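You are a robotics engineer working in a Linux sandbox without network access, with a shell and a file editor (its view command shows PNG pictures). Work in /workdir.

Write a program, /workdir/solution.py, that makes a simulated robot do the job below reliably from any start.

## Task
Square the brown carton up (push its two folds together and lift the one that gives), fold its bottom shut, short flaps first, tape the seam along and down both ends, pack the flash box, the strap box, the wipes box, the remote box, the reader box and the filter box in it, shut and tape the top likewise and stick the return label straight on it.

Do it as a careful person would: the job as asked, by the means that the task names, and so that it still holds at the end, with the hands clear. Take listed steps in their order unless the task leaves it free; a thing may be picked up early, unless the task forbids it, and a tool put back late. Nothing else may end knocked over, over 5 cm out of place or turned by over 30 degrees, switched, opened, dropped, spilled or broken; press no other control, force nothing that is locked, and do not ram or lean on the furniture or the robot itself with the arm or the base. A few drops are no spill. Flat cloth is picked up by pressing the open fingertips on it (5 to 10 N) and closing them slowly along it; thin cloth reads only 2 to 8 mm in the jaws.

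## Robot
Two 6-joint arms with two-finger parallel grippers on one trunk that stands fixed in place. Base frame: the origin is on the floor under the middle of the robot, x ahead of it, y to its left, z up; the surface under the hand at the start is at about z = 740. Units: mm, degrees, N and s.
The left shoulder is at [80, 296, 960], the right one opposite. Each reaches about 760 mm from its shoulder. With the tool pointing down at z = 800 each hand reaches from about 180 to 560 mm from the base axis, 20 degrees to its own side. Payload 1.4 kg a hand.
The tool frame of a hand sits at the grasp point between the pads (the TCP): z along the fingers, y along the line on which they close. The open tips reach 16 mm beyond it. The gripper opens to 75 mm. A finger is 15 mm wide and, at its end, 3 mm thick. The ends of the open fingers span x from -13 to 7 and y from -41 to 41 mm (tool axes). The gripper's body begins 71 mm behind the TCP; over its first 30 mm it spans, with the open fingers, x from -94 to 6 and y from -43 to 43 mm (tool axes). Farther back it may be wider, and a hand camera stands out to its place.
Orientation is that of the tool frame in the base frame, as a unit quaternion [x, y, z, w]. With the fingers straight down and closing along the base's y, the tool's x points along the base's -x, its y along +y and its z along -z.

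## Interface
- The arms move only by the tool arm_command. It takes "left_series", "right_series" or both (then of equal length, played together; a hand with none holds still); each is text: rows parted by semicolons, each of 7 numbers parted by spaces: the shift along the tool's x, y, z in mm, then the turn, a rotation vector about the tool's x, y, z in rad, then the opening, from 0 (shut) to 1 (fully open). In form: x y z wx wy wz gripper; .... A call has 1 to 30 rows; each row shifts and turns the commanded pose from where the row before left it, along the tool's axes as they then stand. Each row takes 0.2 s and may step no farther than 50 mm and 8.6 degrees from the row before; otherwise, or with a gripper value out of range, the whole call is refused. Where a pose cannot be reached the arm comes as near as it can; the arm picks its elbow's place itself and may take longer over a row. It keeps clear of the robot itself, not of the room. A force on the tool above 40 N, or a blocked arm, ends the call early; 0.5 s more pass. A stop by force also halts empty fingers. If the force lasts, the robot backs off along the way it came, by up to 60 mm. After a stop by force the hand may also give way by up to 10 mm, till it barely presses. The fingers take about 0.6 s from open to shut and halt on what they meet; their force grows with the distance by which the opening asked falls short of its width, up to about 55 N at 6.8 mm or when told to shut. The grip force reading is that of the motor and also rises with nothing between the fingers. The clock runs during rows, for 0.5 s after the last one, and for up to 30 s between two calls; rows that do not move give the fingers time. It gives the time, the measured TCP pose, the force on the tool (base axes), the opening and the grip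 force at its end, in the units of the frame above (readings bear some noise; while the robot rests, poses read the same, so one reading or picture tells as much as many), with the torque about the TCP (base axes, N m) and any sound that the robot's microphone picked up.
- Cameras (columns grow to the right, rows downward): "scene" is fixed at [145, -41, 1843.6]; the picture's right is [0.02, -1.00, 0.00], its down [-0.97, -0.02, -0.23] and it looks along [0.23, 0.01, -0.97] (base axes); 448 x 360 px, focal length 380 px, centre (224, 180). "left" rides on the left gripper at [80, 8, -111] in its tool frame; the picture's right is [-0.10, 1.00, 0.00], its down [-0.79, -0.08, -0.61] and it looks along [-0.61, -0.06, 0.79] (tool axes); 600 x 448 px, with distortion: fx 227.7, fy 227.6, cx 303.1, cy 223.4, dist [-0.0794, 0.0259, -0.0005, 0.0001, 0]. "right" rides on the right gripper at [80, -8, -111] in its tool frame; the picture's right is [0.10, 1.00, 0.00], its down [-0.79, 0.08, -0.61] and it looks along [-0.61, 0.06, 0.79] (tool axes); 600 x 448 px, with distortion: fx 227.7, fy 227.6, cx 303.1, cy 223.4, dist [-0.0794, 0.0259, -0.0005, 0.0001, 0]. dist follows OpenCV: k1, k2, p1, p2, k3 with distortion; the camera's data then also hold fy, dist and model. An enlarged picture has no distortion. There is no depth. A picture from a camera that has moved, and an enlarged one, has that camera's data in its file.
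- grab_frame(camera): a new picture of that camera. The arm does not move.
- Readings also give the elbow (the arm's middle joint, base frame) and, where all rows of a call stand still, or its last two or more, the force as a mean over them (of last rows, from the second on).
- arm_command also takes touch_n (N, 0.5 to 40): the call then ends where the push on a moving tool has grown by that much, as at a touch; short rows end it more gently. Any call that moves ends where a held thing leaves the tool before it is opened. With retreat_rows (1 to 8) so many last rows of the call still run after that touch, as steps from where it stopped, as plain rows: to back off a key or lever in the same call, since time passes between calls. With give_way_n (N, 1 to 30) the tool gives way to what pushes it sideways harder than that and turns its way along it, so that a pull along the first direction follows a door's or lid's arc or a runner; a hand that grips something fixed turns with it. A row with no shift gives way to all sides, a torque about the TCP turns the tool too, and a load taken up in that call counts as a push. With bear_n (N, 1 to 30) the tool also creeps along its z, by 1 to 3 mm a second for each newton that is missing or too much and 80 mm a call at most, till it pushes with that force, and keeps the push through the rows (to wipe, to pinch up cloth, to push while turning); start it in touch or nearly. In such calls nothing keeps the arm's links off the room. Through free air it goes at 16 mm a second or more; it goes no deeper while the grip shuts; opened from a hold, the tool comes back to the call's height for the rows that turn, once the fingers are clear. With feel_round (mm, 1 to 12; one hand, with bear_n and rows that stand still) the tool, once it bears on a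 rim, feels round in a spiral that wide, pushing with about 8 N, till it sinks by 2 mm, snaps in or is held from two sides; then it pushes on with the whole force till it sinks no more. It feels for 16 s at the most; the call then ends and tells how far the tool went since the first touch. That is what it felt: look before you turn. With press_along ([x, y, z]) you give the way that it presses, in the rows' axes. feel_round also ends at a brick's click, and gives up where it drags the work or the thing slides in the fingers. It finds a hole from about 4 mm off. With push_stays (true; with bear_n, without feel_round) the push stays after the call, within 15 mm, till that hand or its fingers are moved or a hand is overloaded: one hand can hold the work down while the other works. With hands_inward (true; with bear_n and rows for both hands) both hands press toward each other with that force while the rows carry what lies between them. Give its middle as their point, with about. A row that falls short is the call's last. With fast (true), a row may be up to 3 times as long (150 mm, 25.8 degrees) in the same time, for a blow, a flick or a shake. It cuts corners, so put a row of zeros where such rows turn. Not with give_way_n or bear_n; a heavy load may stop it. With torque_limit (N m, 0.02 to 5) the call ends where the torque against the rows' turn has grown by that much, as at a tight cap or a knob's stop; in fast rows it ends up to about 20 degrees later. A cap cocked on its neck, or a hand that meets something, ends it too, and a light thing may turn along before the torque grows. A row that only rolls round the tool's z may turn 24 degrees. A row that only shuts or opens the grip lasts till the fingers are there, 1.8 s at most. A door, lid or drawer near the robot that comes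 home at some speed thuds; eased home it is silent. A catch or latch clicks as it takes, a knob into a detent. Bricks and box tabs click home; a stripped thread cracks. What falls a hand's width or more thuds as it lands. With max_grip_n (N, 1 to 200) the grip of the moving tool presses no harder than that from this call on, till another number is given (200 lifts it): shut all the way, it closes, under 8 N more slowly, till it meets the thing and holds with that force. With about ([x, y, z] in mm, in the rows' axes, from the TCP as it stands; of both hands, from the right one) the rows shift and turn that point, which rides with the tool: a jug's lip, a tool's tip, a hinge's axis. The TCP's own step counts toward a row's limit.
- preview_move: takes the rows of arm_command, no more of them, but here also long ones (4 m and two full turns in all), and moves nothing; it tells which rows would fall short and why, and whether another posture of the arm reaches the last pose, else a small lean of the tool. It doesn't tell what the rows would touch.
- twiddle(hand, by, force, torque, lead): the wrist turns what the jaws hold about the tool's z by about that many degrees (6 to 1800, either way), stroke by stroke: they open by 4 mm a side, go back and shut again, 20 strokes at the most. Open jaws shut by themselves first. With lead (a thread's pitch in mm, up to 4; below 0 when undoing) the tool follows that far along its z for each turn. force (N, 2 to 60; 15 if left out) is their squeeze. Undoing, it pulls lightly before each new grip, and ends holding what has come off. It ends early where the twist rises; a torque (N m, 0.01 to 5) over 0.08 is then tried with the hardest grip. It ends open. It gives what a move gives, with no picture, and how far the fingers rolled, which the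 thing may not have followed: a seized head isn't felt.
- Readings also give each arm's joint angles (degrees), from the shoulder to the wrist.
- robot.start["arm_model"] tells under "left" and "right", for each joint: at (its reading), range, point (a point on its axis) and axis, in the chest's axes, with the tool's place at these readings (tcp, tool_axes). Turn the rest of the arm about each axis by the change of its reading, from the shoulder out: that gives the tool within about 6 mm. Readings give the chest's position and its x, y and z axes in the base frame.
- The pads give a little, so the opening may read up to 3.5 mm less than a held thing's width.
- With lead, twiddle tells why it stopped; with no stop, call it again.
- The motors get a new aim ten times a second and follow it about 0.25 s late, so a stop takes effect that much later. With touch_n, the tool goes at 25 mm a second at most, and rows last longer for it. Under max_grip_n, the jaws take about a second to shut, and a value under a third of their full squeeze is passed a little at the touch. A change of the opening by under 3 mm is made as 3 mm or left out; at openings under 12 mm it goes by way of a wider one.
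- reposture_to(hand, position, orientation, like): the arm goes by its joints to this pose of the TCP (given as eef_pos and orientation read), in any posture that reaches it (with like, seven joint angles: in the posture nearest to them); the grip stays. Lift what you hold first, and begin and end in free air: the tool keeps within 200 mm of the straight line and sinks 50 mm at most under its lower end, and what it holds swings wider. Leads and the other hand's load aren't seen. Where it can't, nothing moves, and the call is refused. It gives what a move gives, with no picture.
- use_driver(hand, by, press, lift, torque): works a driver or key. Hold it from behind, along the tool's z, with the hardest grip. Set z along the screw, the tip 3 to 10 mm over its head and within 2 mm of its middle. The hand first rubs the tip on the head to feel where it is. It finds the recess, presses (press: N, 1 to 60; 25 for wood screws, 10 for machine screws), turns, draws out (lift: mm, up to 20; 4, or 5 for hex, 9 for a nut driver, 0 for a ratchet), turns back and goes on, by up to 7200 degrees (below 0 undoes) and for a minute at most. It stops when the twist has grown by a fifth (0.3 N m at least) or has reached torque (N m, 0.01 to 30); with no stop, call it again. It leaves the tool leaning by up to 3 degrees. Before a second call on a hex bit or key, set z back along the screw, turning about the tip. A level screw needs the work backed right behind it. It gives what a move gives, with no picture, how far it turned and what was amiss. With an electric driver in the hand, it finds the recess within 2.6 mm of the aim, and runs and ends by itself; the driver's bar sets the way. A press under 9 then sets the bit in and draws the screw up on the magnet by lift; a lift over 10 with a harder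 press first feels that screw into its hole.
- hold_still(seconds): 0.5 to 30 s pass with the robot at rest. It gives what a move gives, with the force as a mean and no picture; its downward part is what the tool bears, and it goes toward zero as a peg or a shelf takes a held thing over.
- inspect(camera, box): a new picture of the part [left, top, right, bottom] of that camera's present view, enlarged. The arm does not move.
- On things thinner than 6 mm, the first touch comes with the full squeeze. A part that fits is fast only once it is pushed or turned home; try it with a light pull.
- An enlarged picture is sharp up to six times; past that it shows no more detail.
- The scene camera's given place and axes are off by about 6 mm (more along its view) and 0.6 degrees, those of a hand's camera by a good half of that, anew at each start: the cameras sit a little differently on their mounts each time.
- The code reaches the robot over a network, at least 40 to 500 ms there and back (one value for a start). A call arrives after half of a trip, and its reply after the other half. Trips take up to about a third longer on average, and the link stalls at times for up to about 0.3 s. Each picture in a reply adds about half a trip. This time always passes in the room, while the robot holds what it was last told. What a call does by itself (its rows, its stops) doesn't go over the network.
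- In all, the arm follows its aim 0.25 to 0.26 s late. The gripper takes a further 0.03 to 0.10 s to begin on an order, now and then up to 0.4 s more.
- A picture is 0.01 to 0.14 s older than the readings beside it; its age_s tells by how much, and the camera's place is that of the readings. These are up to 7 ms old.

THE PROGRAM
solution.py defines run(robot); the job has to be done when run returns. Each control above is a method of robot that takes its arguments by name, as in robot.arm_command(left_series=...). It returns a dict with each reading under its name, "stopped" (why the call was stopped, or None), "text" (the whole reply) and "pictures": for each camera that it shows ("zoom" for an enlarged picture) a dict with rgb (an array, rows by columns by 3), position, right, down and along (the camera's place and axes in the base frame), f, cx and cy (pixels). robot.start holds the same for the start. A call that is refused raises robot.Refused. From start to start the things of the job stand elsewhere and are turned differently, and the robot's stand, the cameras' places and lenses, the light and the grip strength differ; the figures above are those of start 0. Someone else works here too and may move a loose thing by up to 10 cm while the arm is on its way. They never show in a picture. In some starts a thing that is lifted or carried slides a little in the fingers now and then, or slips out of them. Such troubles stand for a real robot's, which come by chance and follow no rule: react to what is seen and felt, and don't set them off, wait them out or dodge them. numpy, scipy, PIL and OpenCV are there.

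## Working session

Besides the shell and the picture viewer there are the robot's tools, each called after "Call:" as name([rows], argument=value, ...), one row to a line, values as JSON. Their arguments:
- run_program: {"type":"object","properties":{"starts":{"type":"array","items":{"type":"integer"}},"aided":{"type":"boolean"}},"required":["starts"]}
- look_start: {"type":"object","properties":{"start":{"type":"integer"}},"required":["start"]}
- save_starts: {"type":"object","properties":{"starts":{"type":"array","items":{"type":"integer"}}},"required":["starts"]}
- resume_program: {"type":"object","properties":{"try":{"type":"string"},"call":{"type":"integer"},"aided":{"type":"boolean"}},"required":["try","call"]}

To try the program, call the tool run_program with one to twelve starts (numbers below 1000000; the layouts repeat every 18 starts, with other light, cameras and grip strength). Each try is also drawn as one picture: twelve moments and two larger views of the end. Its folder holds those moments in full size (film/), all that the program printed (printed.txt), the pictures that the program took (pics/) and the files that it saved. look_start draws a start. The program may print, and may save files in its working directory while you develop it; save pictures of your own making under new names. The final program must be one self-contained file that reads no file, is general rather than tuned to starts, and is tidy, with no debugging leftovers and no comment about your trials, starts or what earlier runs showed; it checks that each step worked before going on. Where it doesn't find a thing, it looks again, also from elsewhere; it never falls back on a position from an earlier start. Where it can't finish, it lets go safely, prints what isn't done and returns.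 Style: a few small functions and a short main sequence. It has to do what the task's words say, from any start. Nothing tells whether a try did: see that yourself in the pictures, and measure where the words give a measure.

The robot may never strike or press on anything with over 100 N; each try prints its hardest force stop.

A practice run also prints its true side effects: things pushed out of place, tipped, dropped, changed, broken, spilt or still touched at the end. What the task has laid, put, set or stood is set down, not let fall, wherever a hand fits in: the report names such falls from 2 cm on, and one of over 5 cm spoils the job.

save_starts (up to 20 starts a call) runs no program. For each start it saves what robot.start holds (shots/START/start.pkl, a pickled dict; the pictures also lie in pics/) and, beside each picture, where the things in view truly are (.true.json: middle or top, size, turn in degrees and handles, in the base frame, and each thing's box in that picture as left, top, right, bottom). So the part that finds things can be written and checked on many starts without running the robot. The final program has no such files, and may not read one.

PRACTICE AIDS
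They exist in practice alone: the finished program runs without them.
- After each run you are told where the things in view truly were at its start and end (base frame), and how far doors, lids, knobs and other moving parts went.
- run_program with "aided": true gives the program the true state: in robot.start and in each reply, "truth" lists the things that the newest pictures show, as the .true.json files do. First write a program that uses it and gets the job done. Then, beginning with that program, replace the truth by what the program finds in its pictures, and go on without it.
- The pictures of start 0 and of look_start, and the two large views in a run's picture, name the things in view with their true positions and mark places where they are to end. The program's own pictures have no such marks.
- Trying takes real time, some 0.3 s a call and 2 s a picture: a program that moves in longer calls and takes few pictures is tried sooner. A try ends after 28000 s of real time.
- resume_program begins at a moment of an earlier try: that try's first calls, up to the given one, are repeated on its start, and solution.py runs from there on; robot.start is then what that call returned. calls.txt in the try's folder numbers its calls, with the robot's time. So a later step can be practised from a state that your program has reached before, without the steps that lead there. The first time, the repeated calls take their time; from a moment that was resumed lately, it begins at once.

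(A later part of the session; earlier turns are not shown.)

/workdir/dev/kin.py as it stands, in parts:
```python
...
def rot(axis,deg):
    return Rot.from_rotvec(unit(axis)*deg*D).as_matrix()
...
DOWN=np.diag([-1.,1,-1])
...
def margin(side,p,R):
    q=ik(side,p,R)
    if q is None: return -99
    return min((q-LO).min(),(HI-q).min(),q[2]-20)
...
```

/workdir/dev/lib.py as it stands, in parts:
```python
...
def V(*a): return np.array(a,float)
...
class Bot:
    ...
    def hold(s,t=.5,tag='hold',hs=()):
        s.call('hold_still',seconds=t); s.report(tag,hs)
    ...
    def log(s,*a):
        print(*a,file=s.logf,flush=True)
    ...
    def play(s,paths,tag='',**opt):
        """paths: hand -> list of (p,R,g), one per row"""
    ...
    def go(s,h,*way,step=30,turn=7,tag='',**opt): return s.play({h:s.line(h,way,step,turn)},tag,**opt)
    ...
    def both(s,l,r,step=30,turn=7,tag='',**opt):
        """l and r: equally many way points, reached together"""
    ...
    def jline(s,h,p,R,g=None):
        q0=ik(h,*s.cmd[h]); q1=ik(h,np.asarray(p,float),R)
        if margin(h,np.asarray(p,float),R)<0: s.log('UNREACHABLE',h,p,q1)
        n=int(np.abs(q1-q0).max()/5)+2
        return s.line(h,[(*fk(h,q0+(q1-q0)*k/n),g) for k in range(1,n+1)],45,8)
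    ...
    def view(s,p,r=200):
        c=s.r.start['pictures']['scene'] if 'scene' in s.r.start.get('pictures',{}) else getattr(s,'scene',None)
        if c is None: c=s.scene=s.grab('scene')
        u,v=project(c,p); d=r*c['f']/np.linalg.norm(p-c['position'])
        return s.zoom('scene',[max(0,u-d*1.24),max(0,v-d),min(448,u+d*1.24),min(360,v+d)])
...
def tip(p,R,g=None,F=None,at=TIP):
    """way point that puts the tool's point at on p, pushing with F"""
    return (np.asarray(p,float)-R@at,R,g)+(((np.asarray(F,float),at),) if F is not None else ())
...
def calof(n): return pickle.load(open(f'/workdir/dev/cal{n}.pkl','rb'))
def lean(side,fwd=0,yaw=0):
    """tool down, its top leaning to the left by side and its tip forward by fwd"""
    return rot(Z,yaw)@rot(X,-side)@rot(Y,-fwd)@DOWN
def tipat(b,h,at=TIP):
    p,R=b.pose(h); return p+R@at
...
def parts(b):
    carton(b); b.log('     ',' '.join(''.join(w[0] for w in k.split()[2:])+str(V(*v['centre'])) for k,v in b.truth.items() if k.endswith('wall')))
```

Call:
resume_program(try="025_start0", call=34, aided=true)

```text
start 0: the program ran to its end; ended at 65 s after 9 calls; force stops 0; side effects: rt carton back bottom is still touched; picture: runs/034_start0/film.png
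truly, at the start (base frame, mm): brown carton middle [400.0, 5.0, 742.0], turned -90.0 degrees; flash box middle [530.0, 314.0, 764.0], turned -90.0 degrees; brown carton inside top [355.0, 5.0, 818.0], turned -90.0 degrees; strap box middle [530.0, 224.0, 760.0], turned -90.0 degrees; wipes box middle [325.0, 314.0, 758.0], turned -90.0 degrees; remote box middle [317.0, 224.0, 757.0], turned -90.0 degrees; reader box middle [420.0, 224.0, 755.0], turned -90.0 degrees; filter box middle [425.0, 314.0, 754.0], turned -90.0 degrees; return label middle [474.0, -510.0, 815.0], turned -90.0 degrees; brown carton front bottom flap middle [311.0, 5.0, 742.0], turned to 0.0 degrees (shut 90.0, open 0.0); brown carton left bottom flap middle [315.0, 40.0, 748.0], turned to 0.0 degrees (shut 90.0, open 0.0); brown carton back bottom flap middle [311.0, -145.0, 751.0], turned to 0.0 degrees (shut 90.0, open 0.0); brown carton left wall middle [400.0, 40.0, 748.0], turned to 2.0 degrees (shut 90.0, open 0.0); brown carton back wall middle [400.0, -145.0, 751.0], turned to 178.0 degrees (shut 90.0, open 0.0); loan tray middle [425.0, 270.0, 746.0], turned -90.0 degrees; brown carton front top flap middle [489.0, 5.0, 742.0], turned to 0.0 degrees (shut 90.0, open 0.0)
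truly, at the end (base frame, mm): brown carton middle [375.0, 42.0, 863.0], turned -90.0 degrees; flash box middle [530.0, 314.0, 764.0], turned -90.0 degrees; brown carton inside top [442.0, 42.0, 922.0], turned -90.0 degrees; strap box middle [530.0, 224.0, 760.0], turned -90.0 degrees; wipes box middle [325.0, 314.0, 758.0], turned -90.0 degrees; remote box middle [317.0, 224.0, 757.0], turned -90.0 degrees; reader box middle [420.0, 224.0, 755.0], turned -90.0 degrees; filter box middle [425.0, 314.0, 754.0], turned -90.0 degrees; return label middle [474.0, -510.0, 815.0], turned -90.0 degrees; brown carton back bottom flap middle [449.0, -79.0, 968.0], turned to 1.7 degrees (shut 90.0, open 0.0); brown carton right bottom flap middle [403.0, -129.0, 955.0], turned to -0.0 degrees (shut 90.0, open 0.0); brown carton back wall middle [467.0, -79.0, 881.0], turned to 143.3 degrees (shut 90.0, open 0.0); brown carton right wall middle [419.0, -130.0, 872.0], turned to 36.7 degrees (shut 90.0, open 0.0); brown carton front bottom flap middle [359.0, 42.0, 951.0], turned to 0.4 degrees (shut 90.0, open 0.0); brown carton left bottom flap middle [407.0, 93.0, 956.0], turned to 0.5 degrees (shut 90.0, open 0.0); brown carton back top flap middle [484.0, -79.0, 794.0], turned to -0.2 degrees (shut 90.0, open 0.0)
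truly, parts that move: brown carton front bottom flap turns from 90 (shut) to 0 (open) degrees: 0 at the start, 0 to 0.6 on the way, 0.4 at the end; brown carton left bottom flap turns from 90 (shut) to 0 (open) degrees: 0 at the start, 0 to 1.3 on the way, 0.5 at the end; brown carton back bottom flap turns from 90 (shut) to 0 (open) degrees: 0 at the start, -15.3 to 1.7 on the way, 1.7 at the end; brown carton left wall turns from 90 (shut) to 0 (open) degrees: 2 at the start, 2 to 34.9 on the way, 34.8 at the end; brown carton back wall turns from 90 (shut) to 0 (open) degrees: 178 at the start, 142.4 to 178 on the way, 143.3 at the end; brown carton front top flap turns from 90 (shut) to 0 (open) degrees: 0 at the start, 0 to 0 on the way, 0 at the end; brown carton right bottom flap turns from 90 (shut) to 0 (open) degrees: -0 at the start, -0 to -0 on the way, -0 at the end; brown carton right wall turns from 90 (shut) to 0 (open) degrees: 34.9 at the start, 13.6 to 37.6 on the way, 36.7 at the end
```

```bash
cd /workdir; W=200 tools/l 160 | grep -v CLIP| cut -c1-170; tools/pm.py -k scenez -c 3 -s 1.2
```

```text
/workdir/runs/034_start0
resumed from /workdir/runs/025_start0/state.pk 34
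#35 t=58.4 j l tip[277.5 379.2 957.7] e[1.4 0.5 0.1] r[0.6 -0.5 -0.1] F[0.4 -0.5 0.2] w0.0 q[-19 -6 112 69 90 4] 
#36 t=59.9 r tip[433.5 -114. 978.1] e[0.2 3.8 -3.2] r[0.7 0.8 0.1] F[-0.7 -0.8 -0.2] w2.7 q[33 26 71 73 95 -53] 
 CARTON [370.0, 12.0, 862.0] -90.0 75 bbf=-3 btf=-0 bw=147 fbf=0 lbf=0 rbf=-0 rw=33
 bw[452. -115. 884.] rw[409. -163. 873.]
#38 t=61.9 r tip[444.3 -78.2 981.5] e[1.2 -0.3 0.3] r[0.3 -0.4 0.3] F[-1. -1.3 -1.4] w2.7 q[36 36 55 80 95 -50] 
 CARTON [371.0, 39.0, 863.0] -90.0 75 bbf=-4 btf=-0 bw=142 fbf=0 lbf=0 rbf=-0 rw=38
 bw[463. -80. 888.] rw[416. -132. 876.]
#40 t=63.7 r tip[450.1 -77.4 974.4] e[6.5 0.4 13.] r[0.8 -2. 0.] F[0.9 -1.5 4.] w2.7 q[36 35 58 76 96 -50] 
 CARTON [375.0, 42.0, 863.0] -90.0 79 bbf=2 btf=-0 bw=143 fbf=0 lbf=0 rbf=-0 rw=37
 bw[467. -79. 881.] rw[419. -130. 872.]
/workdir/runs/034_start0 (537, 432) 1
```

View /workdir/pics/m.png

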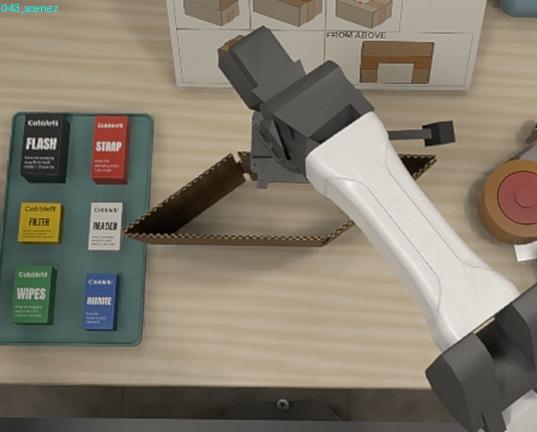

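```bash
cd /workdir; for r in 017 018; do sed 's/  */ /g; s/\[ /[/g; s/ \]/]/g' runs/${r}*/log.txt | cut -c1-170; done | head -50
```

```text
#1 t=4.1 l tip[419. 138.8 832.7] e[-1. -1.1 2.7] r[-0.5 -0. -0.2] F[0.8 1.5 1.1] w0.0 q[29 15 125 9 106 28] 
#1 t=4.1 r tip[368.5 -267.3 830.] e[0.6 0.6 0.] r[0.1 0.4 -0.] F[0.2 0.7 -0.2] w0.0 q[-20 13 139 8 43 4] 
#2 t=5.4 l tip[420.9 138.5 759.2] e[0.9 -1.3 3.2] r[-0.5 -0.1 0.] F[0. -0.4 1.] w0.0 q[29 28 129 -8 106 28] 
#4 t=6.9 l tip[416.7 139.8 823.7] e[-3.2 -0.1 -2.2] r[-0.1 0.3 -0.1] F[0.6 -1.2 -0.3] w0.0 q[29 17 126 7 106 28] 
#5 t=10.0 j l tip[369.6 121. 830.9] e[1.5 -1. 0.9] r[0.1 -0.6 -0.1] F[-2.1 0.3 -0.2] w0.0 q[10 21 126 12 52 25] 
#6 t=11.7 l tip[368.7 121.8 759.7] e[0.7 -0.2 1.7] r[0. -0.1 -0.] F[0.1 0. 0.3] w0.0 q[10 34 129 -4 51 25] 
#6 t=11.7 r tip[369.6 -267.8 759.5] e[1.6 0.2 1.5] r[-0.1 -0. 0.1] F[0. 0.1 1.3] w0.0 q[-20 29 141 -11 43 4] 
#7 t=13.3 l tip[367.2 120.8 748.8] e[-0.8 -1.1 -0.] r[-0.2 0. -0.1] F[0.3 0. -0.4] w0.0 q[10 36 129 -6 51 25] row 4 (left hand): TOUCH 
#8 t=14.9 r tip[368.7 -267.6 748.3] e[0.7 0.4 -0.] r[0.2 0.2 0.] F[0.2 0.2 -0.5] w0.0 q[-20 32 141 -14 43 4] row 4 (right hand): TOUCH 
 CARTON [400.0, 4.0, 742.0] -90.0 0 {'bbf': 0.0, 'bw': 178.0, 'fbf': 0.0, 'lbf': 0.0, 'ltf': 0.0, 'lw': 2.0} [355.0, 4.0, 818.0]
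#10 t=16.1 l tip[364.8 123.2 744.8] e[-2.4 2.2 -3.7] r[1. 0.4 0.4] F[-0.5 2. 3.3] w0.0 q[10 36 129 -6 52 25] 
#10 t=16.1 r tip[368.9 -267.1 748.4] e[0.2 0.5 -1.9] r[0.2 0.2 0.] F[-1.1 0.5 -1.2] w0.0 q[-20 32 141 -14 43 4] 
#11 t=18.0 r tip[368.7 -252.4 755.5] e[0.7 -0.6 0.] r[0.5 0. 0.4] F[0.4 -3.5 0.5] w0.0 q[-17 30 143 -16 44 8] 
#12 t=19.9 l tip[363.1 119.8 746.4] e[-4. -0.9 -2.3] r[0.3 0.4 -0.4] F[-0.6 14.7 2.8] w0.0 q[10 36 129 -6 52 25] 
#12 t=19.9 r tip[369.1 -249.8 762.3] e[0.5 2.3 1.6] r[0.8 -0.6 0.8] F[1.6 -15.4 -1.6] w0.0 q[-17 28 143 -16 43 8] 
 CARTON [402.0, 8.0, 742.0] -89.0 0 {'bbf': 0.0, 'bw': 176.1, 'fbf': 0.0, 'lbf': 0.0, 'ltf': 0.0, 'lw': 3.9} [358.0, 8.0, 819.0]
resumed from /workdir/runs/017_start0/state.pk 12
#13 t=21.5 l tip[363.5 121. 745.7] e[-3.6 0.2 -3.] r[0.5 0.4 -0.3] F[0.1 8.5 1.6] w0.0 q[10 36 129 -6 52 25] 
#13 t=21.5 r tip[368.3 -250.7 773.7] e[-0.3 -0.4 -3.6] r[0.2 0.2 0.5] F[1. -9.7 -1.2] w0.0 q[-17 25 143 -12 44 8] 
 CARTON [401.0, 8.0, 745.0] -90.0 1 {'bbf': 0.0, 'bw': 175.2, 'fbf': 0.0, 'lbf': 0.0, 'ltf': 0.0, 'lw': 4.8} [357.0, 9.0, 822.0]
#15 t=24.1 l tip[363.9 122.2 745.2] e[-3.2 1.4 -3.5] r[0.6 0.4 -0.2] F[0.3 3.9 1.4] w0.0 q[10 36 129 -6 52 25] 
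#15 t=24.1 r tip[376.5 -244.5 820.7] e[7.4 -11.3 -5.4] r[-2.6 -0.9 -1.1] F[1.1 -7.9 0.2] w0.0 q[-14 12 143 -4 48 12] 
 CARTON [403.0, 10.0, 759.0] -89.0 9 {'bbf': 0.0, 'bw': 175.2, 'fbf': 0.0, 'lbf': 0.0, 'ltf': 0.0, 'lw': 4.8} [359.0, 21.0, 835.0]
#17 t=26.7 l tip[363.8 123.7 745.1] e[-3.3 2.8 -3.6] r[0.6 0.6 0.] F[-0.2 3.9 1.] w0.0 q[10 36 129 -6 52 25] 
#17 t=26.7 r tip[375.3 -183.7 876.6] e[6.4 -5.5 -4.4] r[-1.7 -0.8 -1.] F[0.5 -3.3 1.3] w0.0 q[-1 0 143 1 54 26] 
 CARTON [405.0, 9.0, 742.0] -90.0 0 {'bbf': 0.0, 'bw': 122.3, 'fbf': 0.0, 'lbf': 0.0, 'ltf': 0.0, 'lw': 57.7, 'rbf': -0.0} [361.0, 8.0, 819.0]
#19 t=29.3 l tip[363.9 123.5 745.] e[-3.2 2.6 -3.7] r[0.6 0.5 0.1] F[-0.4 4.2 3.3] w0.0 q[10 36 129 -6 52 25] 
#19 t=29.3 r tip[365.3 -100.3 901.9] e[-3.1 2.1 0.6] r[1. 0.4 1.1] F[0.1 -1.9 1.2] w0.0 q[15 -3 141 -1 61 41] 
 CARTON [411.0, 5.0, 743.0] -94.0 1 {'bbf': 0.0, 'bw': 89.1, 'fbf': 0.6, 'lbf': 2.1, 'lw': 90.9, 'rbf': -0.0} [367.0, 7.0, 819.0]
#23 t=32.7 r tip[369.7 -162.8 928.4] e[1.1 -0.1 -2.9] r[-0.2 0.3 0.1] F[0.7 -0.3 -0.6] w0.0 q[2 -8 136 14 54 30] 
 CARTON [414.0, 5.0, 742.0] -92.0 0 {'bbf': 0.0, 'bw': 145.1, 'fbf': 0.6, 'lbf': 1.3, 'lw': 34.9, 'rbf': -0.0, 'rw': 34.9} [369.0, 7.0, 818.0]
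 CARTON [414.0, 5.0, 742.0] -92.0 0 {'bbf': 0.0, 'bw': 145.1, 'fbf': 0.6, 'lbf': 1.3, 'lw': 34.9, 'rbf': -0.0, 'rw': 34.9} [369.0, 6.0, 818.0]
```

```bash
cd /workdir; cat > dev/exp.py <<'E'
from calib import *
def run(robot):
    b=Bot(robot)
    def on(th,r=125): return V(380,-101-r*np.cos(th*D)-3*np.sin(th*D),742+r*np.sin(th*D))
    R=lean(-65,10,20); b.log([int(margin('right',*tip(on(t),R)[:2])) for t in(58,70,90,110)])
    b.go('right',tip(on(56),R,0,(0,2,0)),step=5); parts(b)
    b.go('left',tip(V(366,121,747),lean(50,10),0,(0,-2,-3)))
    for th in(75,90,100,110,118):
        b.go('right',tip(on(th),R,0,(0,3,0)),step=8); parts(b)
    b.hold(2); parts(b)
    for th in(100,80,60,40):
        b.go('right',tip(on(th),R,0),step=8); parts(b)
    b.hold(10); parts(b)
E
```

```text
(no output)
```

Call:
resume_program(try="018_start0", call=17, aided=true)

```text
start 0: the program ran to its end; ended at 63 s after 25 calls; force stops 0; side effects: rt carton left bottom is still touched; rt remote is still touched; picture: runs/035_start0/film.png
truly, at the start (base frame, mm): brown carton middle [400.0, 5.0, 742.0], turned -90.0 degrees; flash box middle [530.0, 314.0, 764.0], turned -90.0 degrees; brown carton inside top [355.0, 5.0, 818.0], turned -90.0 degrees; strap box middle [530.0, 224.0, 760.0], turned -90.0 degrees; wipes box middle [325.0, 314.0, 758.0], turned -90.0 degrees; remote box middle [317.0, 224.0, 757.0], turned -90.0 degrees; reader box middle [420.0, 224.0, 755.0], turned -90.0 degrees; filter box middle [425.0, 314.0, 754.0], turned -90.0 degrees; return label middle [474.0, -510.0, 815.0], turned -90.0 degrees; brown carton front bottom flap middle [311.0, 5.0, 742.0], turned to 0.0 degrees (shut 90.0, open 0.0); brown carton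 left bottom flap middle [315.0, 40.0, 748.0], turned to 0.0 degrees (shut 90.0, open 0.0); brown carton back bottom flap middle [311.0, -145.0, 751.0], turned to 0.0 degrees (shut 90.0, open 0.0); brown carton left wall middle [400.0, 40.0, 748.0], turned to 2.0 degrees (shut 90.0, open 0.0); brown carton back wall middle [400.0, -145.0, 751.0], turned to 178.0 degrees (shut 90.0, open 0.0); loan tray middle [425.0, 270.0, 746.0], turned -90.0 degrees; brown carton front top flap middle [489.0, 5.0, 742.0], turned to 0.0 degrees (shut 90.0, open 0.0)
truly, at the end (base frame, mm): brown carton middle [418.0, 5.0, 742.0], turned -90.0 degrees; flash box middle [530.0, 314.0, 764.0], turned -90.0 degrees; brown carton inside top [373.0, 6.0, 819.0], turned -90.0 degrees; strap box middle [530.0, 224.0, 760.0], turned -90.0 degrees; wipes box middle [325.0, 314.0, 758.0], turned -90.0 degrees; remote box middle [317.0, 223.0, 757.0], turned -90.0 degrees; reader box middle [420.0, 224.0, 755.0], turned -90.0 degrees; filter box middle [425.0, 314.0, 754.0], turned -90.0 degrees; return label middle [474.0, -510.0, 815.0], turned -90.0 degrees; brown carton left bottom flap middle [333.0, 84.0, 812.0], turned to 1.4 degrees (shut 90.0, open 0.0); brown carton right wall middle [416.0, -139.0, 811.0], turned to 64.4 degrees (shut 90.0, open 0.0); brown carton left wall middle [418.0, 85.0, 813.0], turned to 64.4 degrees (shut 90.0, open 0.0); brown carton right bottom flap middle [332.0, -138.0, 810.0], turned to -0.0 degrees (shut 90.0, open 0.0); brown carton front bottom flap middle [329.0, 6.0, 742.0], turned to 0.0 degrees (shut 90.0, open 0.0); brown carton right top flap middle [501.0, -139.0, 810.0], turned to -0.0 degrees (shut 90.0, open 0.0); loan tray middle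 [425.0, 270.0, 746.0], turned -90.0 degrees
truly, parts that move: brown carton front bottom flap turns from 90 (shut) to 0 (open) degrees: 0 at the start, 0 to 0 on the way, 0 at the end; brown carton left bottom flap turns from 90 (shut) to 0 (open) degrees: 0 at the start, 0 to 3.3 on the way, 1.4 at the end; brown carton back bottom flap turns from 90 (shut) to 0 (open) degrees: 0 at the start, 0 to 0 on the way, 0 at the end; brown carton left wall turns from 90 (shut) to 0 (open) degrees: 2 at the start, 2 to 117.9 on the way, 64.4 at the end; brown carton back wall turns from 90 (shut) to 0 (open) degrees: 178 at the start, 62.1 to 178 on the way, 115.4 at the end; brown carton front top flap turns from 90 (shut) to 0 (open) degrees: 0 at the start, 0 to 0 on the way, 0 at the end; brown carton left top flap turns from 90 (shut) to 0 (open) degrees: 0 at the start, 0 to 0 on the way, 0 at the end; brown carton right bottom flap turns from 90 (shut) to 0 (open) degrees: -0 at the start, -0 to -0 on the way, -0 at the end
```

```bash
cd /workdir; W=200 tools/l 160 | grep -v "CLIP\|^ .w\["| cut -c1-170
```

```text
/workdir/runs/035_start0
resumed from /workdir/runs/018_start0/state.pk 17
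[20, 24, 22, 22]
#18 t=29.2 r tip[380.8 -170.8 876.8] e[0.3 2.1 30.1] r[3.7 4.7 -3.5] F[-2.6 -5.1 7.5] w0.0 q[-6 47 90 74 23 -30] 
 CARTON [416.0, 9.0, 742.0] -91.0 0 bbf=0 bw=119 fbf=0 lbf=0 lw=61 rbf=-0
#20 t=30.6 l tip[364.4 124. 747.6] e[-1.6 2.6 1.] r[1.7 0.5 0.5] F[-1.5 2.1 8.9] w0.0 q[7 39 130 -11 45 25] 
#21 t=32.6 r tip[383.6 -127.9 892.9] e[3.2 7.7 28.6] r[5.3 3.6 -2.7] F[0.6 -3.9 6.5] w0.0 q[0 42 94 63 19 -18] 
 CARTON [416.0, 9.0, 744.0] -91.0 1 bbf=0 bw=101 fbf=0 lbf=2 lw=79 rbf=-0 rtf=-0
#23 t=34.6 r tip[381.7 -94.7 896.8] e[1.6 8.6 28.1] r[5.9 3.2 -1.4] F[0.4 -2.5 6.1] w0.0 q[5 40 97 53 18 -8] 
 CARTON [416.0, 9.0, 744.0] -91.0 1 bbf=0 bw=88 fbf=0 lbf=2 lw=92 rbf=-0 rtf=-0
#25 t=36.2 r tip[381.1 -71.9 894.8] e[1.2 9.7 27.9] r[6.3 2.4 -0.5] F[1. -0.4 6.6] w0.0 q[8 38 100 43 17 0] 
 CARTON [416.0, 9.0, 745.0] -91.0 2 bbf=0 bw=78 fbf=0 lbf=2 lw=102 rbf=-0 rw=102
#27 t=37.8 r tip[380.7 -50.3 890.] e[1. 10.1 28.7] r[6.4 1.1 0.8] F[-0.3 0.1 5.4] w0.0 q[11 38 101 34 17 6] 
 CARTON [416.0, 9.0, 745.0] -91.0 2 bbf=0 bw=70 fbf=0 lbf=2 lw=110 rbf=-0 rw=110
#29 t=39.4 r tip[381.4 -35.9 883.6] e[1.7 8.4 29.5] r[6.2 0.4 0.9] F[-0.1 -1.5 4.9] w0.0 q[14 38 103 26 18 12] 
 CARTON [416.0, 6.0, 746.0] -91.0 2 bbf=0 bw=62 fbf=0 lbf=3 lw=118 rbf=-0 rw=118
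 CARTON [416.0, 6.0, 746.0] -91.0 2 bbf=0 bw=62 fbf=0 lbf=3 lw=118 rbf=-0 rw=118
#33 t=44.4 r tip[381.4 -81.6 865.3] e[1.5 0.6 0.2] r[0. 0.1 0.2] F[-1.1 -0.6 0.2] w0.0 q[8 40 100 42 24 -2] 
 CARTON [418.0, 6.0, 744.0] -91.0 1 bw=78 fbf=0 lbf=2 lw=102 rbf=-0 rtf=-0 rw=102
#35 t=46.6 r tip[381.4 -125.9 866.1] e[1.3 -0.2 1.] r[-0. -0.3 -0.1] F[-0.1 0. 0.1] w0.0 q[2 42 96 56 24 -17] 
 CARTON [418.0, 6.0, 743.0] -91.0 0 bw=99 fbf=0 lbf=2 lw=81 rbf=-0 rtf=-0 rw=81
#37 t=48.9 r tip[381.1 -165.7 850.4] e[1.1 0.4 0.1] r[0.3 -0.3 0.1] F[-0.1 0.7 0.1] w0.0 q[-4 47 92 67 26 -30] 
 CARTON [418.0, 6.0, 742.0] -91.0 0 bbf=0 bw=115 fbf=0 lbf=1 lw=65 rbf=-0 rw=65
#39 t=51.1 r tip[383.4 -197.6 822.3] e[3.4 1.1 -0.1] r[0.2 -0.3 0.2] F[0.1 1.1 -0.2] w0.0 q[-9 54 87 72 29 -38] 
 CARTON [418.0, 6.0, 742.0] -91.0 0 fbf=0 lbf=1 ltf=0 lw=64 rbf=-0
 CARTON [418.0, 5.0, 742.0] -90.0 0 fbf=0 lbf=1 lw=64 rbf=-0 rtf=-0
```

```bash
cd /workdir; cat > /tmp/s.py <<'E'
import sys; sys.path.insert(0,'/workdir/dev')
from lib import *
# two-hand squeeze: range of pitch about y for which both tools are in reach
for side in (45,60,75,90):
  for spin in (0,-90,90,180):
    for x,z in((400,830),(460,830),(400,900),(460,900)):
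      ok=[]
      for a in range(-90,181,10):
        R=rot(Y,-a)@rot(X,-side)@DOWN@rot(Z,spin); p,_=tip(V(x,112,z),R)[:2]
        w=p-R@V(43.9,0,166.4); c=p+R@V(80,8,-111)
        if margin('left',p,R)>5 and min(w[2],c[2])>800 and c[0]>200 and w[0]>215: ok.append(a)
      if len(ok)>5: print(side,spin,x,z,ok[0],ok[-1],len(ok))
E
python3 /tmp/s.py
cat > dev/exp.py <<'E'
from calib import *
def run(robot):
    b=Bot(robot)
    def on(th,r=153): return V(381,-101-r*np.cos(th*D),744+r*np.sin(th*D))
    R=lean(-65,10,20)
    b.go('right',tip(on(102),R,0,(0,1,-7)),step=5); parts(b)
    b.go('left',tip(V(366,150,770),lean(50,10),0),tip(V(366,300,900),lean(30,10),0),step=15); parts(b)
    for th,F in((115,(0,0,-6)),(130,(0,0,-4)),(145,(0,0,-3))):
        b.go('right',tip(on(th),R,0,F),step=8); parts(b)
    for th,F in((115,(0,0,-2)),(92,(0,0,-1))):
        b.go('right',tip(on(th),R,0,F),step=8); parts(b)
    b.go('right',tip(on(92)+V(0,-25,25),R,0),step=5); parts(b)
E
```

```text
45 0 400 830 -30 60 10
45 0 460 830 -20 60 9
45 0 400 900 -20 80 11
45 0 460 900 -10 80 10
45 -90 400 830 -40 60 11
45 -90 460 830 -30 70 11
45 -90 400 900 -30 70 11
45 -90 460 900 -20 80 11
45 90 400 830 -30 60 10
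45 90 460 830 -20 60 9
45 90 400 900 -20 70 10
45 90 460 900 -10 70 9
60 0 400 830 -40 50 10
60 0 460 830 -30 50 9
60 0 400 900 -30 80 12
60 0 460 900 -20 80 11
60 -90 400 830 -50 60 12
60 -90 460 830 -30 70 11
60 -90 400 900 -40 70 12
60 -90 460 900 -30 80 12
60 90 400 830 -40 50 10
60 90 460 830 -30 60 10
60 90 400 900 -30 70 11
60 90 460 900 -20 70 10
75 0 400 830 -50 30 9
75 0 460 830 -30 30 7
75 0 400 900 -40 80 13
75 0 460 900 -30 90 13
75 -90 400 830 -50 70 13
75 -90 460 830 -40 80 13
75 -90 400 900 -50 80 14
75 -90 460 900 -40 90 14
75 90 400 900 -40 70 12
75 90 460 900 -30 80 12
```

Call:
resume_program(try="035_start0", call=25, aided=true)

```text
start 0: the program ran to its end; ended at 58 s after 16 calls; force stops 0; side effects: rt tray was pushed out of place; picture: runs/036_start0/film.png
truly, at the start (base frame, mm): brown carton middle [400.0, 5.0, 742.0], turned -90.0 degrees; flash box middle [530.0, 314.0, 764.0], turned -90.0 degrees; brown carton inside top [355.0, 5.0, 818.0], turned -90.0 degrees; strap box middle [530.0, 224.0, 760.0], turned -90.0 degrees; wipes box middle [325.0, 314.0, 758.0], turned -90.0 degrees; remote box middle [317.0, 224.0, 757.0], turned -90.0 degrees; reader box middle [420.0, 224.0, 755.0], turned -90.0 degrees; filter box middle [425.0, 314.0, 754.0], turned -90.0 degrees; return label middle [474.0, -510.0, 815.0], turned -90.0 degrees; brown carton front bottom flap middle [311.0, 5.0, 742.0], turned to 0.0 degrees (shut 90.0, open 0.0); brown carton left bottom flap middle [315.0, 40.0, 748.0], turned to 0.0 degrees (shut 90.0, open 0.0); brown carton back bottom flap middle [311.0, -145.0, 751.0], turned to 0.0 degrees (shut 90.0, open 0.0); brown carton left wall middle [400.0, 40.0, 748.0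], turned to 2.0 degrees (shut 90.0, open 0.0); brown carton back wall middle [400.0, -145.0, 751.0], turned to 178.0 degrees (shut 90.0, open 0.0); loan tray middle [425.0, 270.0, 746.0], turned -90.0 degrees; brown carton front top flap middle [489.0, 5.0, 742.0], turned to 0.0 degrees (shut 90.0, open 0.0)
truly, at the end (base frame, mm): brown carton middle [439.0, 108.0, 742.0], turned -93.0 degrees; flash box middle [541.0, 360.0, 764.0], turned -93.0 degrees; brown carton inside top [394.0, 111.0, 818.0], turned -93.0 degrees; strap box middle [536.0, 271.0, 760.0], turned -93.0 degrees; wipes box middle [336.0, 372.0, 758.0], turned -93.0 degrees; remote box middle [322.0, 290.0, 757.0], turned -93.0 degrees; reader box middle [426.0, 277.0, 755.0], turned -93.0 degrees; filter box middle [436.0, 366.0, 754.0], turned -93.0 degrees; return label middle [474.0, -510.0, 815.0], turned -90.0 degrees; brown carton right bottom flap middle [345.0, -52.0, 794.0], turned to -0.0 degrees (shut 90.0, open 0.0); brown carton right wall middle [430.0, -57.0, 794.0], turned to 44.0 degrees (shut 90.0, open 0.0); brown carton back wall middle [433.0, 1.0, 850.0], turned to 136.0 degrees (shut 90.0, open 0.0); brown carton back bottom flap middle [344.0, 5.0, 850.0], turned to 0.0 degrees (shut 90.0, open 0.0); brown carton left bottom flap middle [357.0, 170.0, 797.0], turned to 1.3 degrees (shut 90.0, open 0.0); loan tray middle [434.0, 323.0, 746.0], turned -93.0 degrees; brown carton left wall middle [442.0, 166.0, 797.0], turned to 44.0 degrees (shut 90.0, open 0.0)
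truly, parts that move: brown carton front bottom flap turns from 90 (shut) to 0 (open) degrees: 0 at the start, 0 to 0.1 on the way, 0.1 at the end; brown carton left bottom flap turns from 90 (shut) to 0 (open) degrees: 0 at the start, 0 to 2.2 on the way, 1.3 at the end; brown carton back bottom flap turns from 90 (shut) to 0 (open) degrees: 0 at the start, 0 to 0 on the way, 0 at the end; brown carton left wall turns from 90 (shut) to 0 (open) degrees: 2 at the start, 2 to 101.6 on the way, 44 at the end; brown carton back wall turns from 90 (shut) to 0 (open) degrees: 178 at the start, 78.4 to 178 on the way, 136 at the end; brown carton front top flap turns from 90 (shut) to 0 (open) degrees: 0 at the start, 0 to 0 on the way, 0 at the end; brown carton right bottom flap turns from 90 (shut) to 0 (open) degrees: -0 at the start, -0 to -0 on the way, -0 at the end; brown carton right wall turns from 90 (shut) to 0 (open) degrees: 57 at the start, 44 to 101.6 on the way, 44 at the end
```

```bash
cd /workdir; W=200 tools/l 160 | grep -v "CLIP\|^ .w\["| cut -c1-170
```

```text
/workdir/runs/036_start0
resumed from /workdir/runs/035_start0/state.pk 25
#26 t=38.3 r tip[382.7 -81.9 860.4] e[1.6 -11.8 -31.5] r[-6.3 -1.3 0.2] F[0.3 -2.3 0.5] w0.0 q[9 37 100 41 30 1] 
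 CARTON [421.0, 11.0, 746.0] -89.0 2 bbf=0 fbf=0 lbf=2 lw=100 rbf=-0 rtf=-0 rw=100
#28 t=42.7 l tip[364.9 297.1 897.4] e[-0.9 -2.7 -2.7] r[-0.8 0.7 -0.2] F[-1.2 -1.3 -1.1] w0.0 q[-16 15 108 55 58 -9] 
 CARTON [436.0, 56.0, 753.0] -92.0 5 bbf=0 bw=112 lbf=1 rbf=-0 rtf=-0 rw=68
#30 t=44.7 r tip[383.3 -47.7 852.9] e[2.1 -10.6 -28.1] r[-6.1 -0.6 -0.5] F[-0.2 -1. 0.] w0.0 q[14 38 102 30 30 11] 
 CARTON [438.0, 60.0, 773.0] -91.0 17 bbf=0 bw=110 fbf=0 lbf=1 rbf=-0 rtf=-0 rw=70
#32 t=46.8 r tip[381.6 -13.4 841.2] e[0.4 -10.2 -18.9] r[-4.3 0.4 -1.3] F[-0.2 -3.1 0.3] w0.0 q[18 40 104 17 29 22] 
 CARTON [437.0, 82.0, 790.0] -92.0 26 bbf=0 bw=121 fbf=0 lbf=1 rbf=-0 rtf=-0 rw=59
#34 t=48.8 r tip[378.2 14.2 813.8] e[-2.8 -9.7 -17.] r[-3.5 1.5 -1.] F[-0.3 -3. -0.3] w0.0 q[22 45 104 7 30 29] 
 CARTON [438.0, 114.0, 776.0] -93.0 18 bbf=0 bw=124 fbf=0 lbf=1 rbf=-0 rtf=-0 rw=56
#36 t=51.9 r tip[381.7 -40.5 865.4] e[0.8 -3.8 -16.5] r[-2.9 0.4 -0.1] F[-2.6 -0.5 -0.6] w0.0 q[14 38 102 30 27 12] 
 CARTON [438.0, 111.0, 763.0] -93.0 10 bbf=0 bw=129 lbf=1 lw=51 rbf=-0 rtf=-0 rw=51
#38 t=54.4 r tip[381. -97.1 886.1] e[0.2 -1.2 -10.3] r[-1.7 -0. 0.5] F[0.2 1. -0.4] w0.0 q[6 37 97 51 25 -7] 
 CARTON [439.0, 108.0, 742.0] -93.0 0 bbf=0 btf=0 bw=136 lbf=1 rbf=-0 rw=44
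#40 t=57.2 r tip[383.4 -120.7 919.1] e[2.4 -0. -2.8] r[-0.2 0.2 0.1] F[2.8 -1.8 -1.] w0.0 q[2 36 92 65 24 -15] 
 CARTON [439.0, 108.0, 742.0] -93.0 0 bbf=0 bw=136 lbf=1 lw=44 rbf=-0 rw=44
```

```bash
cd /workdir; cat > dev/steps.py <<'E'
from calib import *
def square(b,o,yaw=0):
    M=rot(Z,yaw); at=lambda x,y,z: V(*o[:2],0)+M@V(x,y,z)
    L=M@lean(42,10); R=M@lean(-42,28); low=V(-2,-19,17); g=35/75
    lt=lambda y,z,F=(0,0,0): tip(at(-32,y,z),L,0,M@V(*F))
    rt=lambda y,z,F=(0,0,0),R=R: tip(at(-32,y,z),R,g,M@V(*F),low)
    b.play({'left':b.jline('left',*lt(118,830)[:2],0),'right':b.jline('right',*rt(-272,830)[:2],g)})
    b.both([lt(118,760)],[rt(-272,760)])
    b.go('right',rt(-272,735),touch_n=4); zr=tipat(b,'right',low)[2]
    b.go('right',rt(-272,zr+7))
    b.go('left',lt(118,735),touch_n=4); zl=tipat(b,'left')[2]
    b.go('left',lt(117,zl,(0,0,-2)))
    b.go('right',rt(-257,zr+7,(0,3,0)),step=5); parts(b)
    def arc(th): return -110-150*np.cos(th*D),zr+2+150*np.sin(th*D)
    for th,F in((5,15),(10,15),(16,12),(30,6),(60,4),(88,3)):
        y,z=arc(th)
        b.both([lt(116,zl,(0,-F,-3))],[rt(y+3,z,(0,F,0))],step=6); parts(b)
    b.mem['sq']=(o,yaw,zr)
def over(b):
    o,yaw,zr=b.mem['sq']; M=rot(Z,yaw); at=lambda x,y,z: V(*o[:2],0)+M@V(x,y,z); g=35/75
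    def rt(th,F,r=143): return tip(at(-25,-108-r*np.cos(th*D),744+r*np.sin(th*D)),M@lean(-42+max(0,th-90)*.5,20),g,M@V(*F))
    b.go('right',rt(92,(0,2.5,-8)),step=5); parts(b)
    b.go('left',tip(at(-32,145,775),M@lean(42,10),0),tip(at(-32,300,900),lean(30,10),0),step=15); parts(b)
    for th,F in((110,(0,1,-7)),(128,(0,0,-4)),(146,(0,0,-3)),(120,(0,0,-2)),(90,(0,0,0))):
        b.go('right',rt(th,F),step=8); parts(b)
    b.go('right',rt(85,(0,0,0),190),step=8); parts(b)
E
cat > dev/exp.py <<'E'
from steps import *
def run(robot):
    b=Bot(robot,calof(0))
    square(b,V(400,5)); over(b)
E
```

```text
(no output)
```

Call:
run_program(starts=[0], aided=true)

```text
start 0: the program ran to its end; ended at 49 s after 36 calls; force stops 0; side effects: none; picture: runs/037_start0/film.png
truly, at the start (base frame, mm): brown carton middle [400.0, 5.0, 742.0], turned -90.0 degrees; flash box middle [530.0, 314.0, 764.0], turned -90.0 degrees; brown carton inside top [355.0, 5.0, 818.0], turned -90.0 degrees; strap box middle [530.0, 224.0, 760.0], turned -90.0 degrees; wipes box middle [325.0, 314.0, 758.0], turned -90.0 degrees; remote box middle [317.0, 224.0, 757.0], turned -90.0 degrees; reader box middle [420.0, 224.0, 755.0], turned -90.0 degrees; filter box middle [425.0, 314.0, 754.0], turned -90.0 degrees; return label middle [474.0, -510.0, 815.0], turned -90.0 degrees; brown carton front bottom flap middle [311.0, 5.0, 742.0], turned to 0.0 degrees (shut 90.0, open 0.0); brown carton left bottom flap middle [315.0, 40.0, 748.0], turned to 0.0 degrees (shut 90.0, open 0.0); brown carton back bottom flap middle [311.0, -145.0, 751.0], turned to 0.0 degrees (shut 90.0, open 0.0); brown carton left wall middle [400.0, 40.0, 748.0], turned to 2.0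 degrees (shut 90.0, open 0.0); brown carton back wall middle [400.0, -145.0, 751.0], turned to 178.0 degrees (shut 90.0, open 0.0); loan tray middle [425.0, 270.0, 746.0], turned -90.0 degrees; brown carton front top flap middle [489.0, 5.0, 742.0], turned to 0.0 degrees (shut 90.0, open 0.0)
truly, at the end (base frame, mm): brown carton middle [414.0, -41.0, 742.0], turned -86.0 degrees; flash box middle [530.0, 314.0, 764.0], turned -90.0 degrees; brown carton inside top [369.0, -44.0, 818.0], turned -86.0 degrees; strap box middle [530.0, 224.0, 760.0], turned -90.0 degrees; wipes box middle [325.0, 314.0, 758.0], turned -90.0 degrees; remote box middle [317.0, 224.0, 757.0], turned -90.0 degrees; reader box middle [420.0, 224.0, 755.0], turned -90.0 degrees; filter box middle [425.0, 314.0, 754.0], turned -90.0 degrees; return label middle [474.0, -510.0, 815.0], turned -90.0 degrees; brown carton back bottom flap middle [325.0, -50.0, 895.0], turned to 0.0 degrees (shut 90.0, open 0.0); brown carton back wall middle [414.0, -44.0, 895.0], turned to 91.0 degrees (shut 90.0, open 0.0); brown carton right bottom flap middle [337.0, -160.0, 818.0], turned to -0.0 degrees (shut 90.0, open 0.0); brown carton right wall middle [422.0, -154.0, 819.0], turned to 89.0 degrees (shut 90.0, open 0.0); brown carton back top flap middle [503.0, -37.0, 895.0], turned to 0.0 degrees (shut 90.0, open 0.0); loan tray middle [425.0, 270.0, 746.0], turned -90.0 degrees; brown carton right top flap middle [507.0, -148.0, 818.0], turned to -0.0 degrees (shut 90.0, open 0.0)
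truly, parts that move: brown carton front bottom flap turns from 90 (shut) to 0 (open) degrees: 0 at the start, 0 to 0.4 on the way, 0.4 at the end; brown carton left bottom flap turns from 90 (shut) to 0 (open) degrees: 0 at the start, 0 to 0 on the way, 0 at the end; brown carton back bottom flap turns from 90 (shut) to 0 (open) degrees: 0 at the start, 0 to 0 on the way, 0 at the end; brown carton left wall turns from 90 (shut) to 0 (open) degrees: 2 at the start, 2 to 135 on the way, 135 at the end; brown carton back wall turns from 90 (shut) to 0 (open) degrees: 178 at the start, 45 to 178 on the way, 91 at the end; brown carton front top flap turns from 90 (shut) to 0 (open) degrees: 0 at the start, 0 to 0 on the way, 0 at the end; brown carton left top flap turns from 90 (shut) to 0 (open) degrees: 0 at the start, 0 to 0 on the way, 0 at the end; brown carton right bottom flap turns from 90 (shut) to 0 (open) degrees: -0 at the start, -0 to -0 on the way, -0 at the end
```

```bash
cd /workdir; W=200 tools/l 160 | grep -v "CLIP\|^ .w\["| cut -c1-130
```

```text
/workdir/runs/037_start0
#1 t=3.9 l tip[367.4 122.1 830.6] e[-0.6 -0.9 0.6] r[0.2 -0.3 -0.3] F[1. 1.6 0.9] w0.0 q[10 20 126 12 52 24] 
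#1 t=3.9 r tip[368.5 -252.1 840.9] e[0.6 0.7 -1.8] r[0. 0.4 0.2] F[0.6 0.4 -0.2] w35.0 q[-17 10 140 7 44 8] 
#2 t=5.2 l tip[369.3 122.3 761.4] e[1.2 -0.8 1.4] r[0.2 -0.3 -0.] F[0.2 -0.4 0.7] w0.0 q[10 34 128 -3 52 24] 
#2 t=5.2 r tip[368.1 -252.1 774.4] e[0.1 0.8 1.7] r[-0.3 -0.3 0.2] F[0.1 -0.1 0.9] w35.0 q[-17 25 144 -12 44 8] 
#3 t=6.8 r tip[366.2 -252.6 761.] e[-1.8 0.3 -0.] r[0.3 0.1 0.1] F[0.2 0.9 0.3] w35.0 q[-17 28 144 -15 44 8] row 1 (right hand): T
#4 t=7.7 r tip[366.7 -253.4 766.3] e[-1.3 -0.6 -1.7] r[0.3 -0. 0.] F[0.6 -0.4 -1.5] w35.0 q[-17 27 144 -14 44 8] 
#5 t=9.6 l tip[367.7 122.2 745.5] e[-0.3 -0.8 0.6] r[-0.1 0. -0.1] F[0.9 -0.8 -0.9] w0.0 q[10 37 129 -6 51 24] row 1 (left hand): 
#6 t=10.4 l tip[368. 122.9 744.7] e[-0. 0.9 -0.7] r[0. 0.2 0.1] F[0.3 0.8 3.4] w0.0 q[10 37 128 -6 52 25] 
#7 t=11.8 r tip[368.6 -239.1 767.7] e[0.6 -1.2 -0.3] r[-0.2 -0.2 -0.1] F[-1.2 -4.3 -0.1] w35.4 q[-14 26 146 -18 46 12] 
 CARTON [400.0, 7.0, 742.0] -89.0 0 bbf=0 bw=178 fbf=0 lbf=0 ltf=0 lw=2
#9 t=13.9 l tip[366.3 118.8 746.3] e[-1.6 -2. 0.8] r[-0.5 -0.1 -0.7] F[-0.1 14.3 0.6] w0.0 q[10 37 129 -7 51 24] 
#9 t=13.9 r tip[365.5 -235.8 776.] e[-2.4 1.3 -0.1] r[0.5 0. 0.6] F[0.8 -15. -1.2] w36.0 q[-14 24 146 -15 45 12] 
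 CARTON [400.0, 7.0, 742.0] -89.0 0 bbf=0 bw=175 fbf=0 lbf=0 ltf=0 lw=5
#11 t=15.5 l tip[366.2 118.9 746.1] e[-1.7 -1.9 0.6] r[-0.5 0.1 -0.6] F[-0.4 15. 1.4] w0.0 q[10 37 129 -7 51 24] 
#11 t=15.5 r tip[369.3 -233.9 790.3] e[1.2 1.5 1.] r[0.6 -1. 0.5] F[0.5 -13.4 0.1] w36.0 q[-14 21 146 -14 45 12] 
 CARTON [401.0, 8.0, 742.0] -89.0 0 bbf=0 bw=170 fbf=0 lbf=0 ltf=0 lw=10
#13 t=17.1 l tip[366.6 119.7 745.8] e[-1.3 -1.2 0.3] r[-0.4 0.1 -0.5] F[1. 11.4 3.] w0.0 q[10 37 128 -6 51 24] 
#13 t=17.1 r tip[371.4 -231.2 805.4] e[3.2 0.8 0.8] r[0.6 -1.2 0.1] F[0. -12.2 0.3] w35.7 q[-13 17 146 -11 45 14] 
 CARTON [402.0, 8.0, 742.0] -88.0 0 bbf=0 bw=164 fbf=0 lbf=0 ltf=0 lw=16
#15 t=19.6 l tip[367.1 121. 745.2] e[-0.8 -0. -0.3] r[-0.1 0.2 -0.3] F[-0.4 6.4 4.] w0.0 q[10 37 128 -6 51 25] 
#15 t=19.6 r tip[372.2 -217.7 839.3] e[4. 0.1 1.2] r[0. -1.1 0.3] F[0.3 -7.2 0.4] w35.4 q[-10 8 144 -4 47 17] 
 CARTON [401.0, 8.0, 742.0] -89.0 0 bbf=0 bw=150 fbf=0 lbf=0 ltf=0 lw=30 rbf=-0
#17 t=23.2 l tip[367.2 121.5 745.] e[-0.7 0.5 -0.5] r[-0.1 0.2 0.1] F[0. 3.5 3.8] w0.0 q[10 37 129 -7 51 25] 
#17 t=23.2 r tip[371.6 -156.6 899.1] e[3.5 5.8 5.7] r[1.8 -1.3 1.2] F[0.1 -3.2 1.3] w35.0 q[2 -3 142 2 52 30] 
 CARTON [402.0, 7.0, 742.0] -89.0 0 bbf=0 bw=116 fbf=0 lbf=0 ltf=0 lw=64 rbf=-0
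#19 t=26.8 l tip[367. 121.6 744.8] e[-0.9 0.6 -0.7] r[0. 0.2 -0.] F[-0.6 4.4 3.9] w0.0 q[10 37 129 -7 51 25] 
#19 t=26.8 r tip[367.4 -86.8 919.3] e[-0.6 5.8 6.] r[1.9 -0.9 1.2] F[0.6 -2.3 -0.6] w35.0 q[17 -5 139 -1 62 43] 
 CARTON [400.0, 6.0, 744.0] -90.0 1 bbf=0 bw=89 fbf=0 lbf=0 ltf=0 lw=91 rbf=-0
#21 t=29.0 r tip[371.4 -77.3 910.5] e[-3.4 19.3 22.4] r[5.5 -1.3 2.7] F[-2.2 0.3 13.1] w34.3 q[15 4 132 5 53 38] 
 CARTON [400.0, 6.0, 743.0] -89.0 1 bbf=0 bw=83 fbf=0 lbf=0 lw=97 rbf=-0 rw=97
#23 t=33.5 l tip[367.4 302.9 897.8] e[-0.6 -2.2 -2.2] r[0. 0.2 0.1] F[-0.3 -0.4 -0.3] w0.0 q[-16 15 108 55 58 -10] 
 CARTON [400.0, 6.0, 742.0] -89.0 0 bbf=0 btf=0 bw=83 rbf=-0 rtf=-0 rw=97
#25 t=35.6 r tip[371.2 -31.8 896.8] e[-3.5 20.8 17.5] r[5.4 -0.5 2.9] F[-1.9 2.7 9.7] w34.3 q[27 8 125 10 67 43] 
 CARTON [400.0, 6.0, 742.0] -89.0 0 bbf=0 btf=0 bw=66 fbf=0 rbf=-0 rtf=-0 rw=114
#27 t=37.8 r tip[373.3 -15.1 863.3] e[-1.6 -0.4 6.6] r[0.7 0.2 0.2] F[-2.4 -3.2 8.6] w34.7 q[35 16 116 17 83 45] 
 CARTON [404.0, -28.0, 742.0] -88.0 0 bbf=0 btf=0 bw=45 fbf=0 lw=135 rbf=-0 rtf=-0
#29 t=40.0 r tip[392.9 21.1 859.9] e[16.7 5. 35.1] r[2.5 -4.6 -0.6] F[-3.5 -5.9 17.7] w35.0 q[41 24 105 22 94 48] 
 CARTON [426.0, 6.0, 742.0] -88.0 0 bbf=0 btf=0 bw=45 fbf=0 rbf=-0 rtf=-0 rw=135
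#31 t=42.8 r tip[378.7 -26.4 867.2] e[3.6 5. -0.8] r[0.4 -0.5 0.1] F[2.4 1.5 1.8] w35.0 q[32 14 120 13 79 44] 
 CARTON [420.0, -30.0, 742.0] -86.0 0 bbf=0 btf=0 bw=47 fbf=0 rbf=-0 rtf=-0
#33 t=45.8 r tip[379.6 -91.3 899.5] e[4.6 11.1 11.8] r[2.7 -1.2 1.2] F[0.1 2.1 1.6] w34.7 q[13 6 132 6 54 37] 
 CARTON [416.0, -46.0, 742.0] -85.0 0 bbf=0 btf=0 bw=67 fbf=0 rbf=-0 rtf=-0 rw=113
#35 t=48.1 r tip[373.2 -116.6 931.2] e[-1.6 2.8 -2.1] r[0.5 0.6 0.3] F[0.9 0.2 0.6] w35.0 q[10 0 127 20 54 33] 
 CARTON [414.0, -41.0, 742.0] -86.0 0 bbf=0 btf=0 bw=91 fbf=0 rbf=-0 rtf=-0
```

```bash
cd /workdir; cat >> dev/steps.py <<'E'
EDGE=V(6,0,16)
def clamp(h,c,yaw,a,out=0,F=0,side=48,g=.85):
    s=1 if h=='left' else -1; M=rot(Z,yaw)
    return tip(c+M@V(0,s*(111.5+out),0),M@rot(Y,-a)@rot(X,-s*side)@DOWN@rot(Z,-90*s),g,M@V(0,-s*F,0),EDGE)
def carry(b,way,step=15,**k):
    b.both(*[[clamp(h,*w,**k) for w in way] for h in('left','right')],step=step)
def reach(b,c,yaw,a,up=90,**k):
    b.play({h:b.jline(h,*clamp(h,c+Z*up,yaw,a,35,**k)[:3]) for h in('left','right')})
    carry(b,[(c,yaw,a,20)],**k); carry(b,[(c,yaw,a,0,0),(c,yaw,a,0,5)],step=5,**k)
E
cat > dev/exp.py <<'E'
from steps import *
def run(robot):
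    b=Bot(robot)
    b.go('right',(V(370,-200,980),lean(-30,20),.85))
    c=V(414,-41,818)
    reach(b,c,4,62); parts(b); b.view(c,260)
    way=[(V(414,-41,850),4,62,0,5)]+[(V(400,-20,900),0,a,0,5) for a in np.linspace(52,-28,9)]
    for w in way: b.log([int(margin(h,*clamp(h,*w)[:2])) for h in('left','right')])
    carry(b,way[:5]); parts(b); carry(b,way[5:]); parts(b)
    c=V(400,-20,866)
    carry(b,[(c,0,-28,0,5)],step=5); parts(b)
    carry(b,[(c,0,-28,0,0),(c,0,-28,25,0)],step=5); parts(b); b.view(c,260)
E
```

```text
(no output)
```

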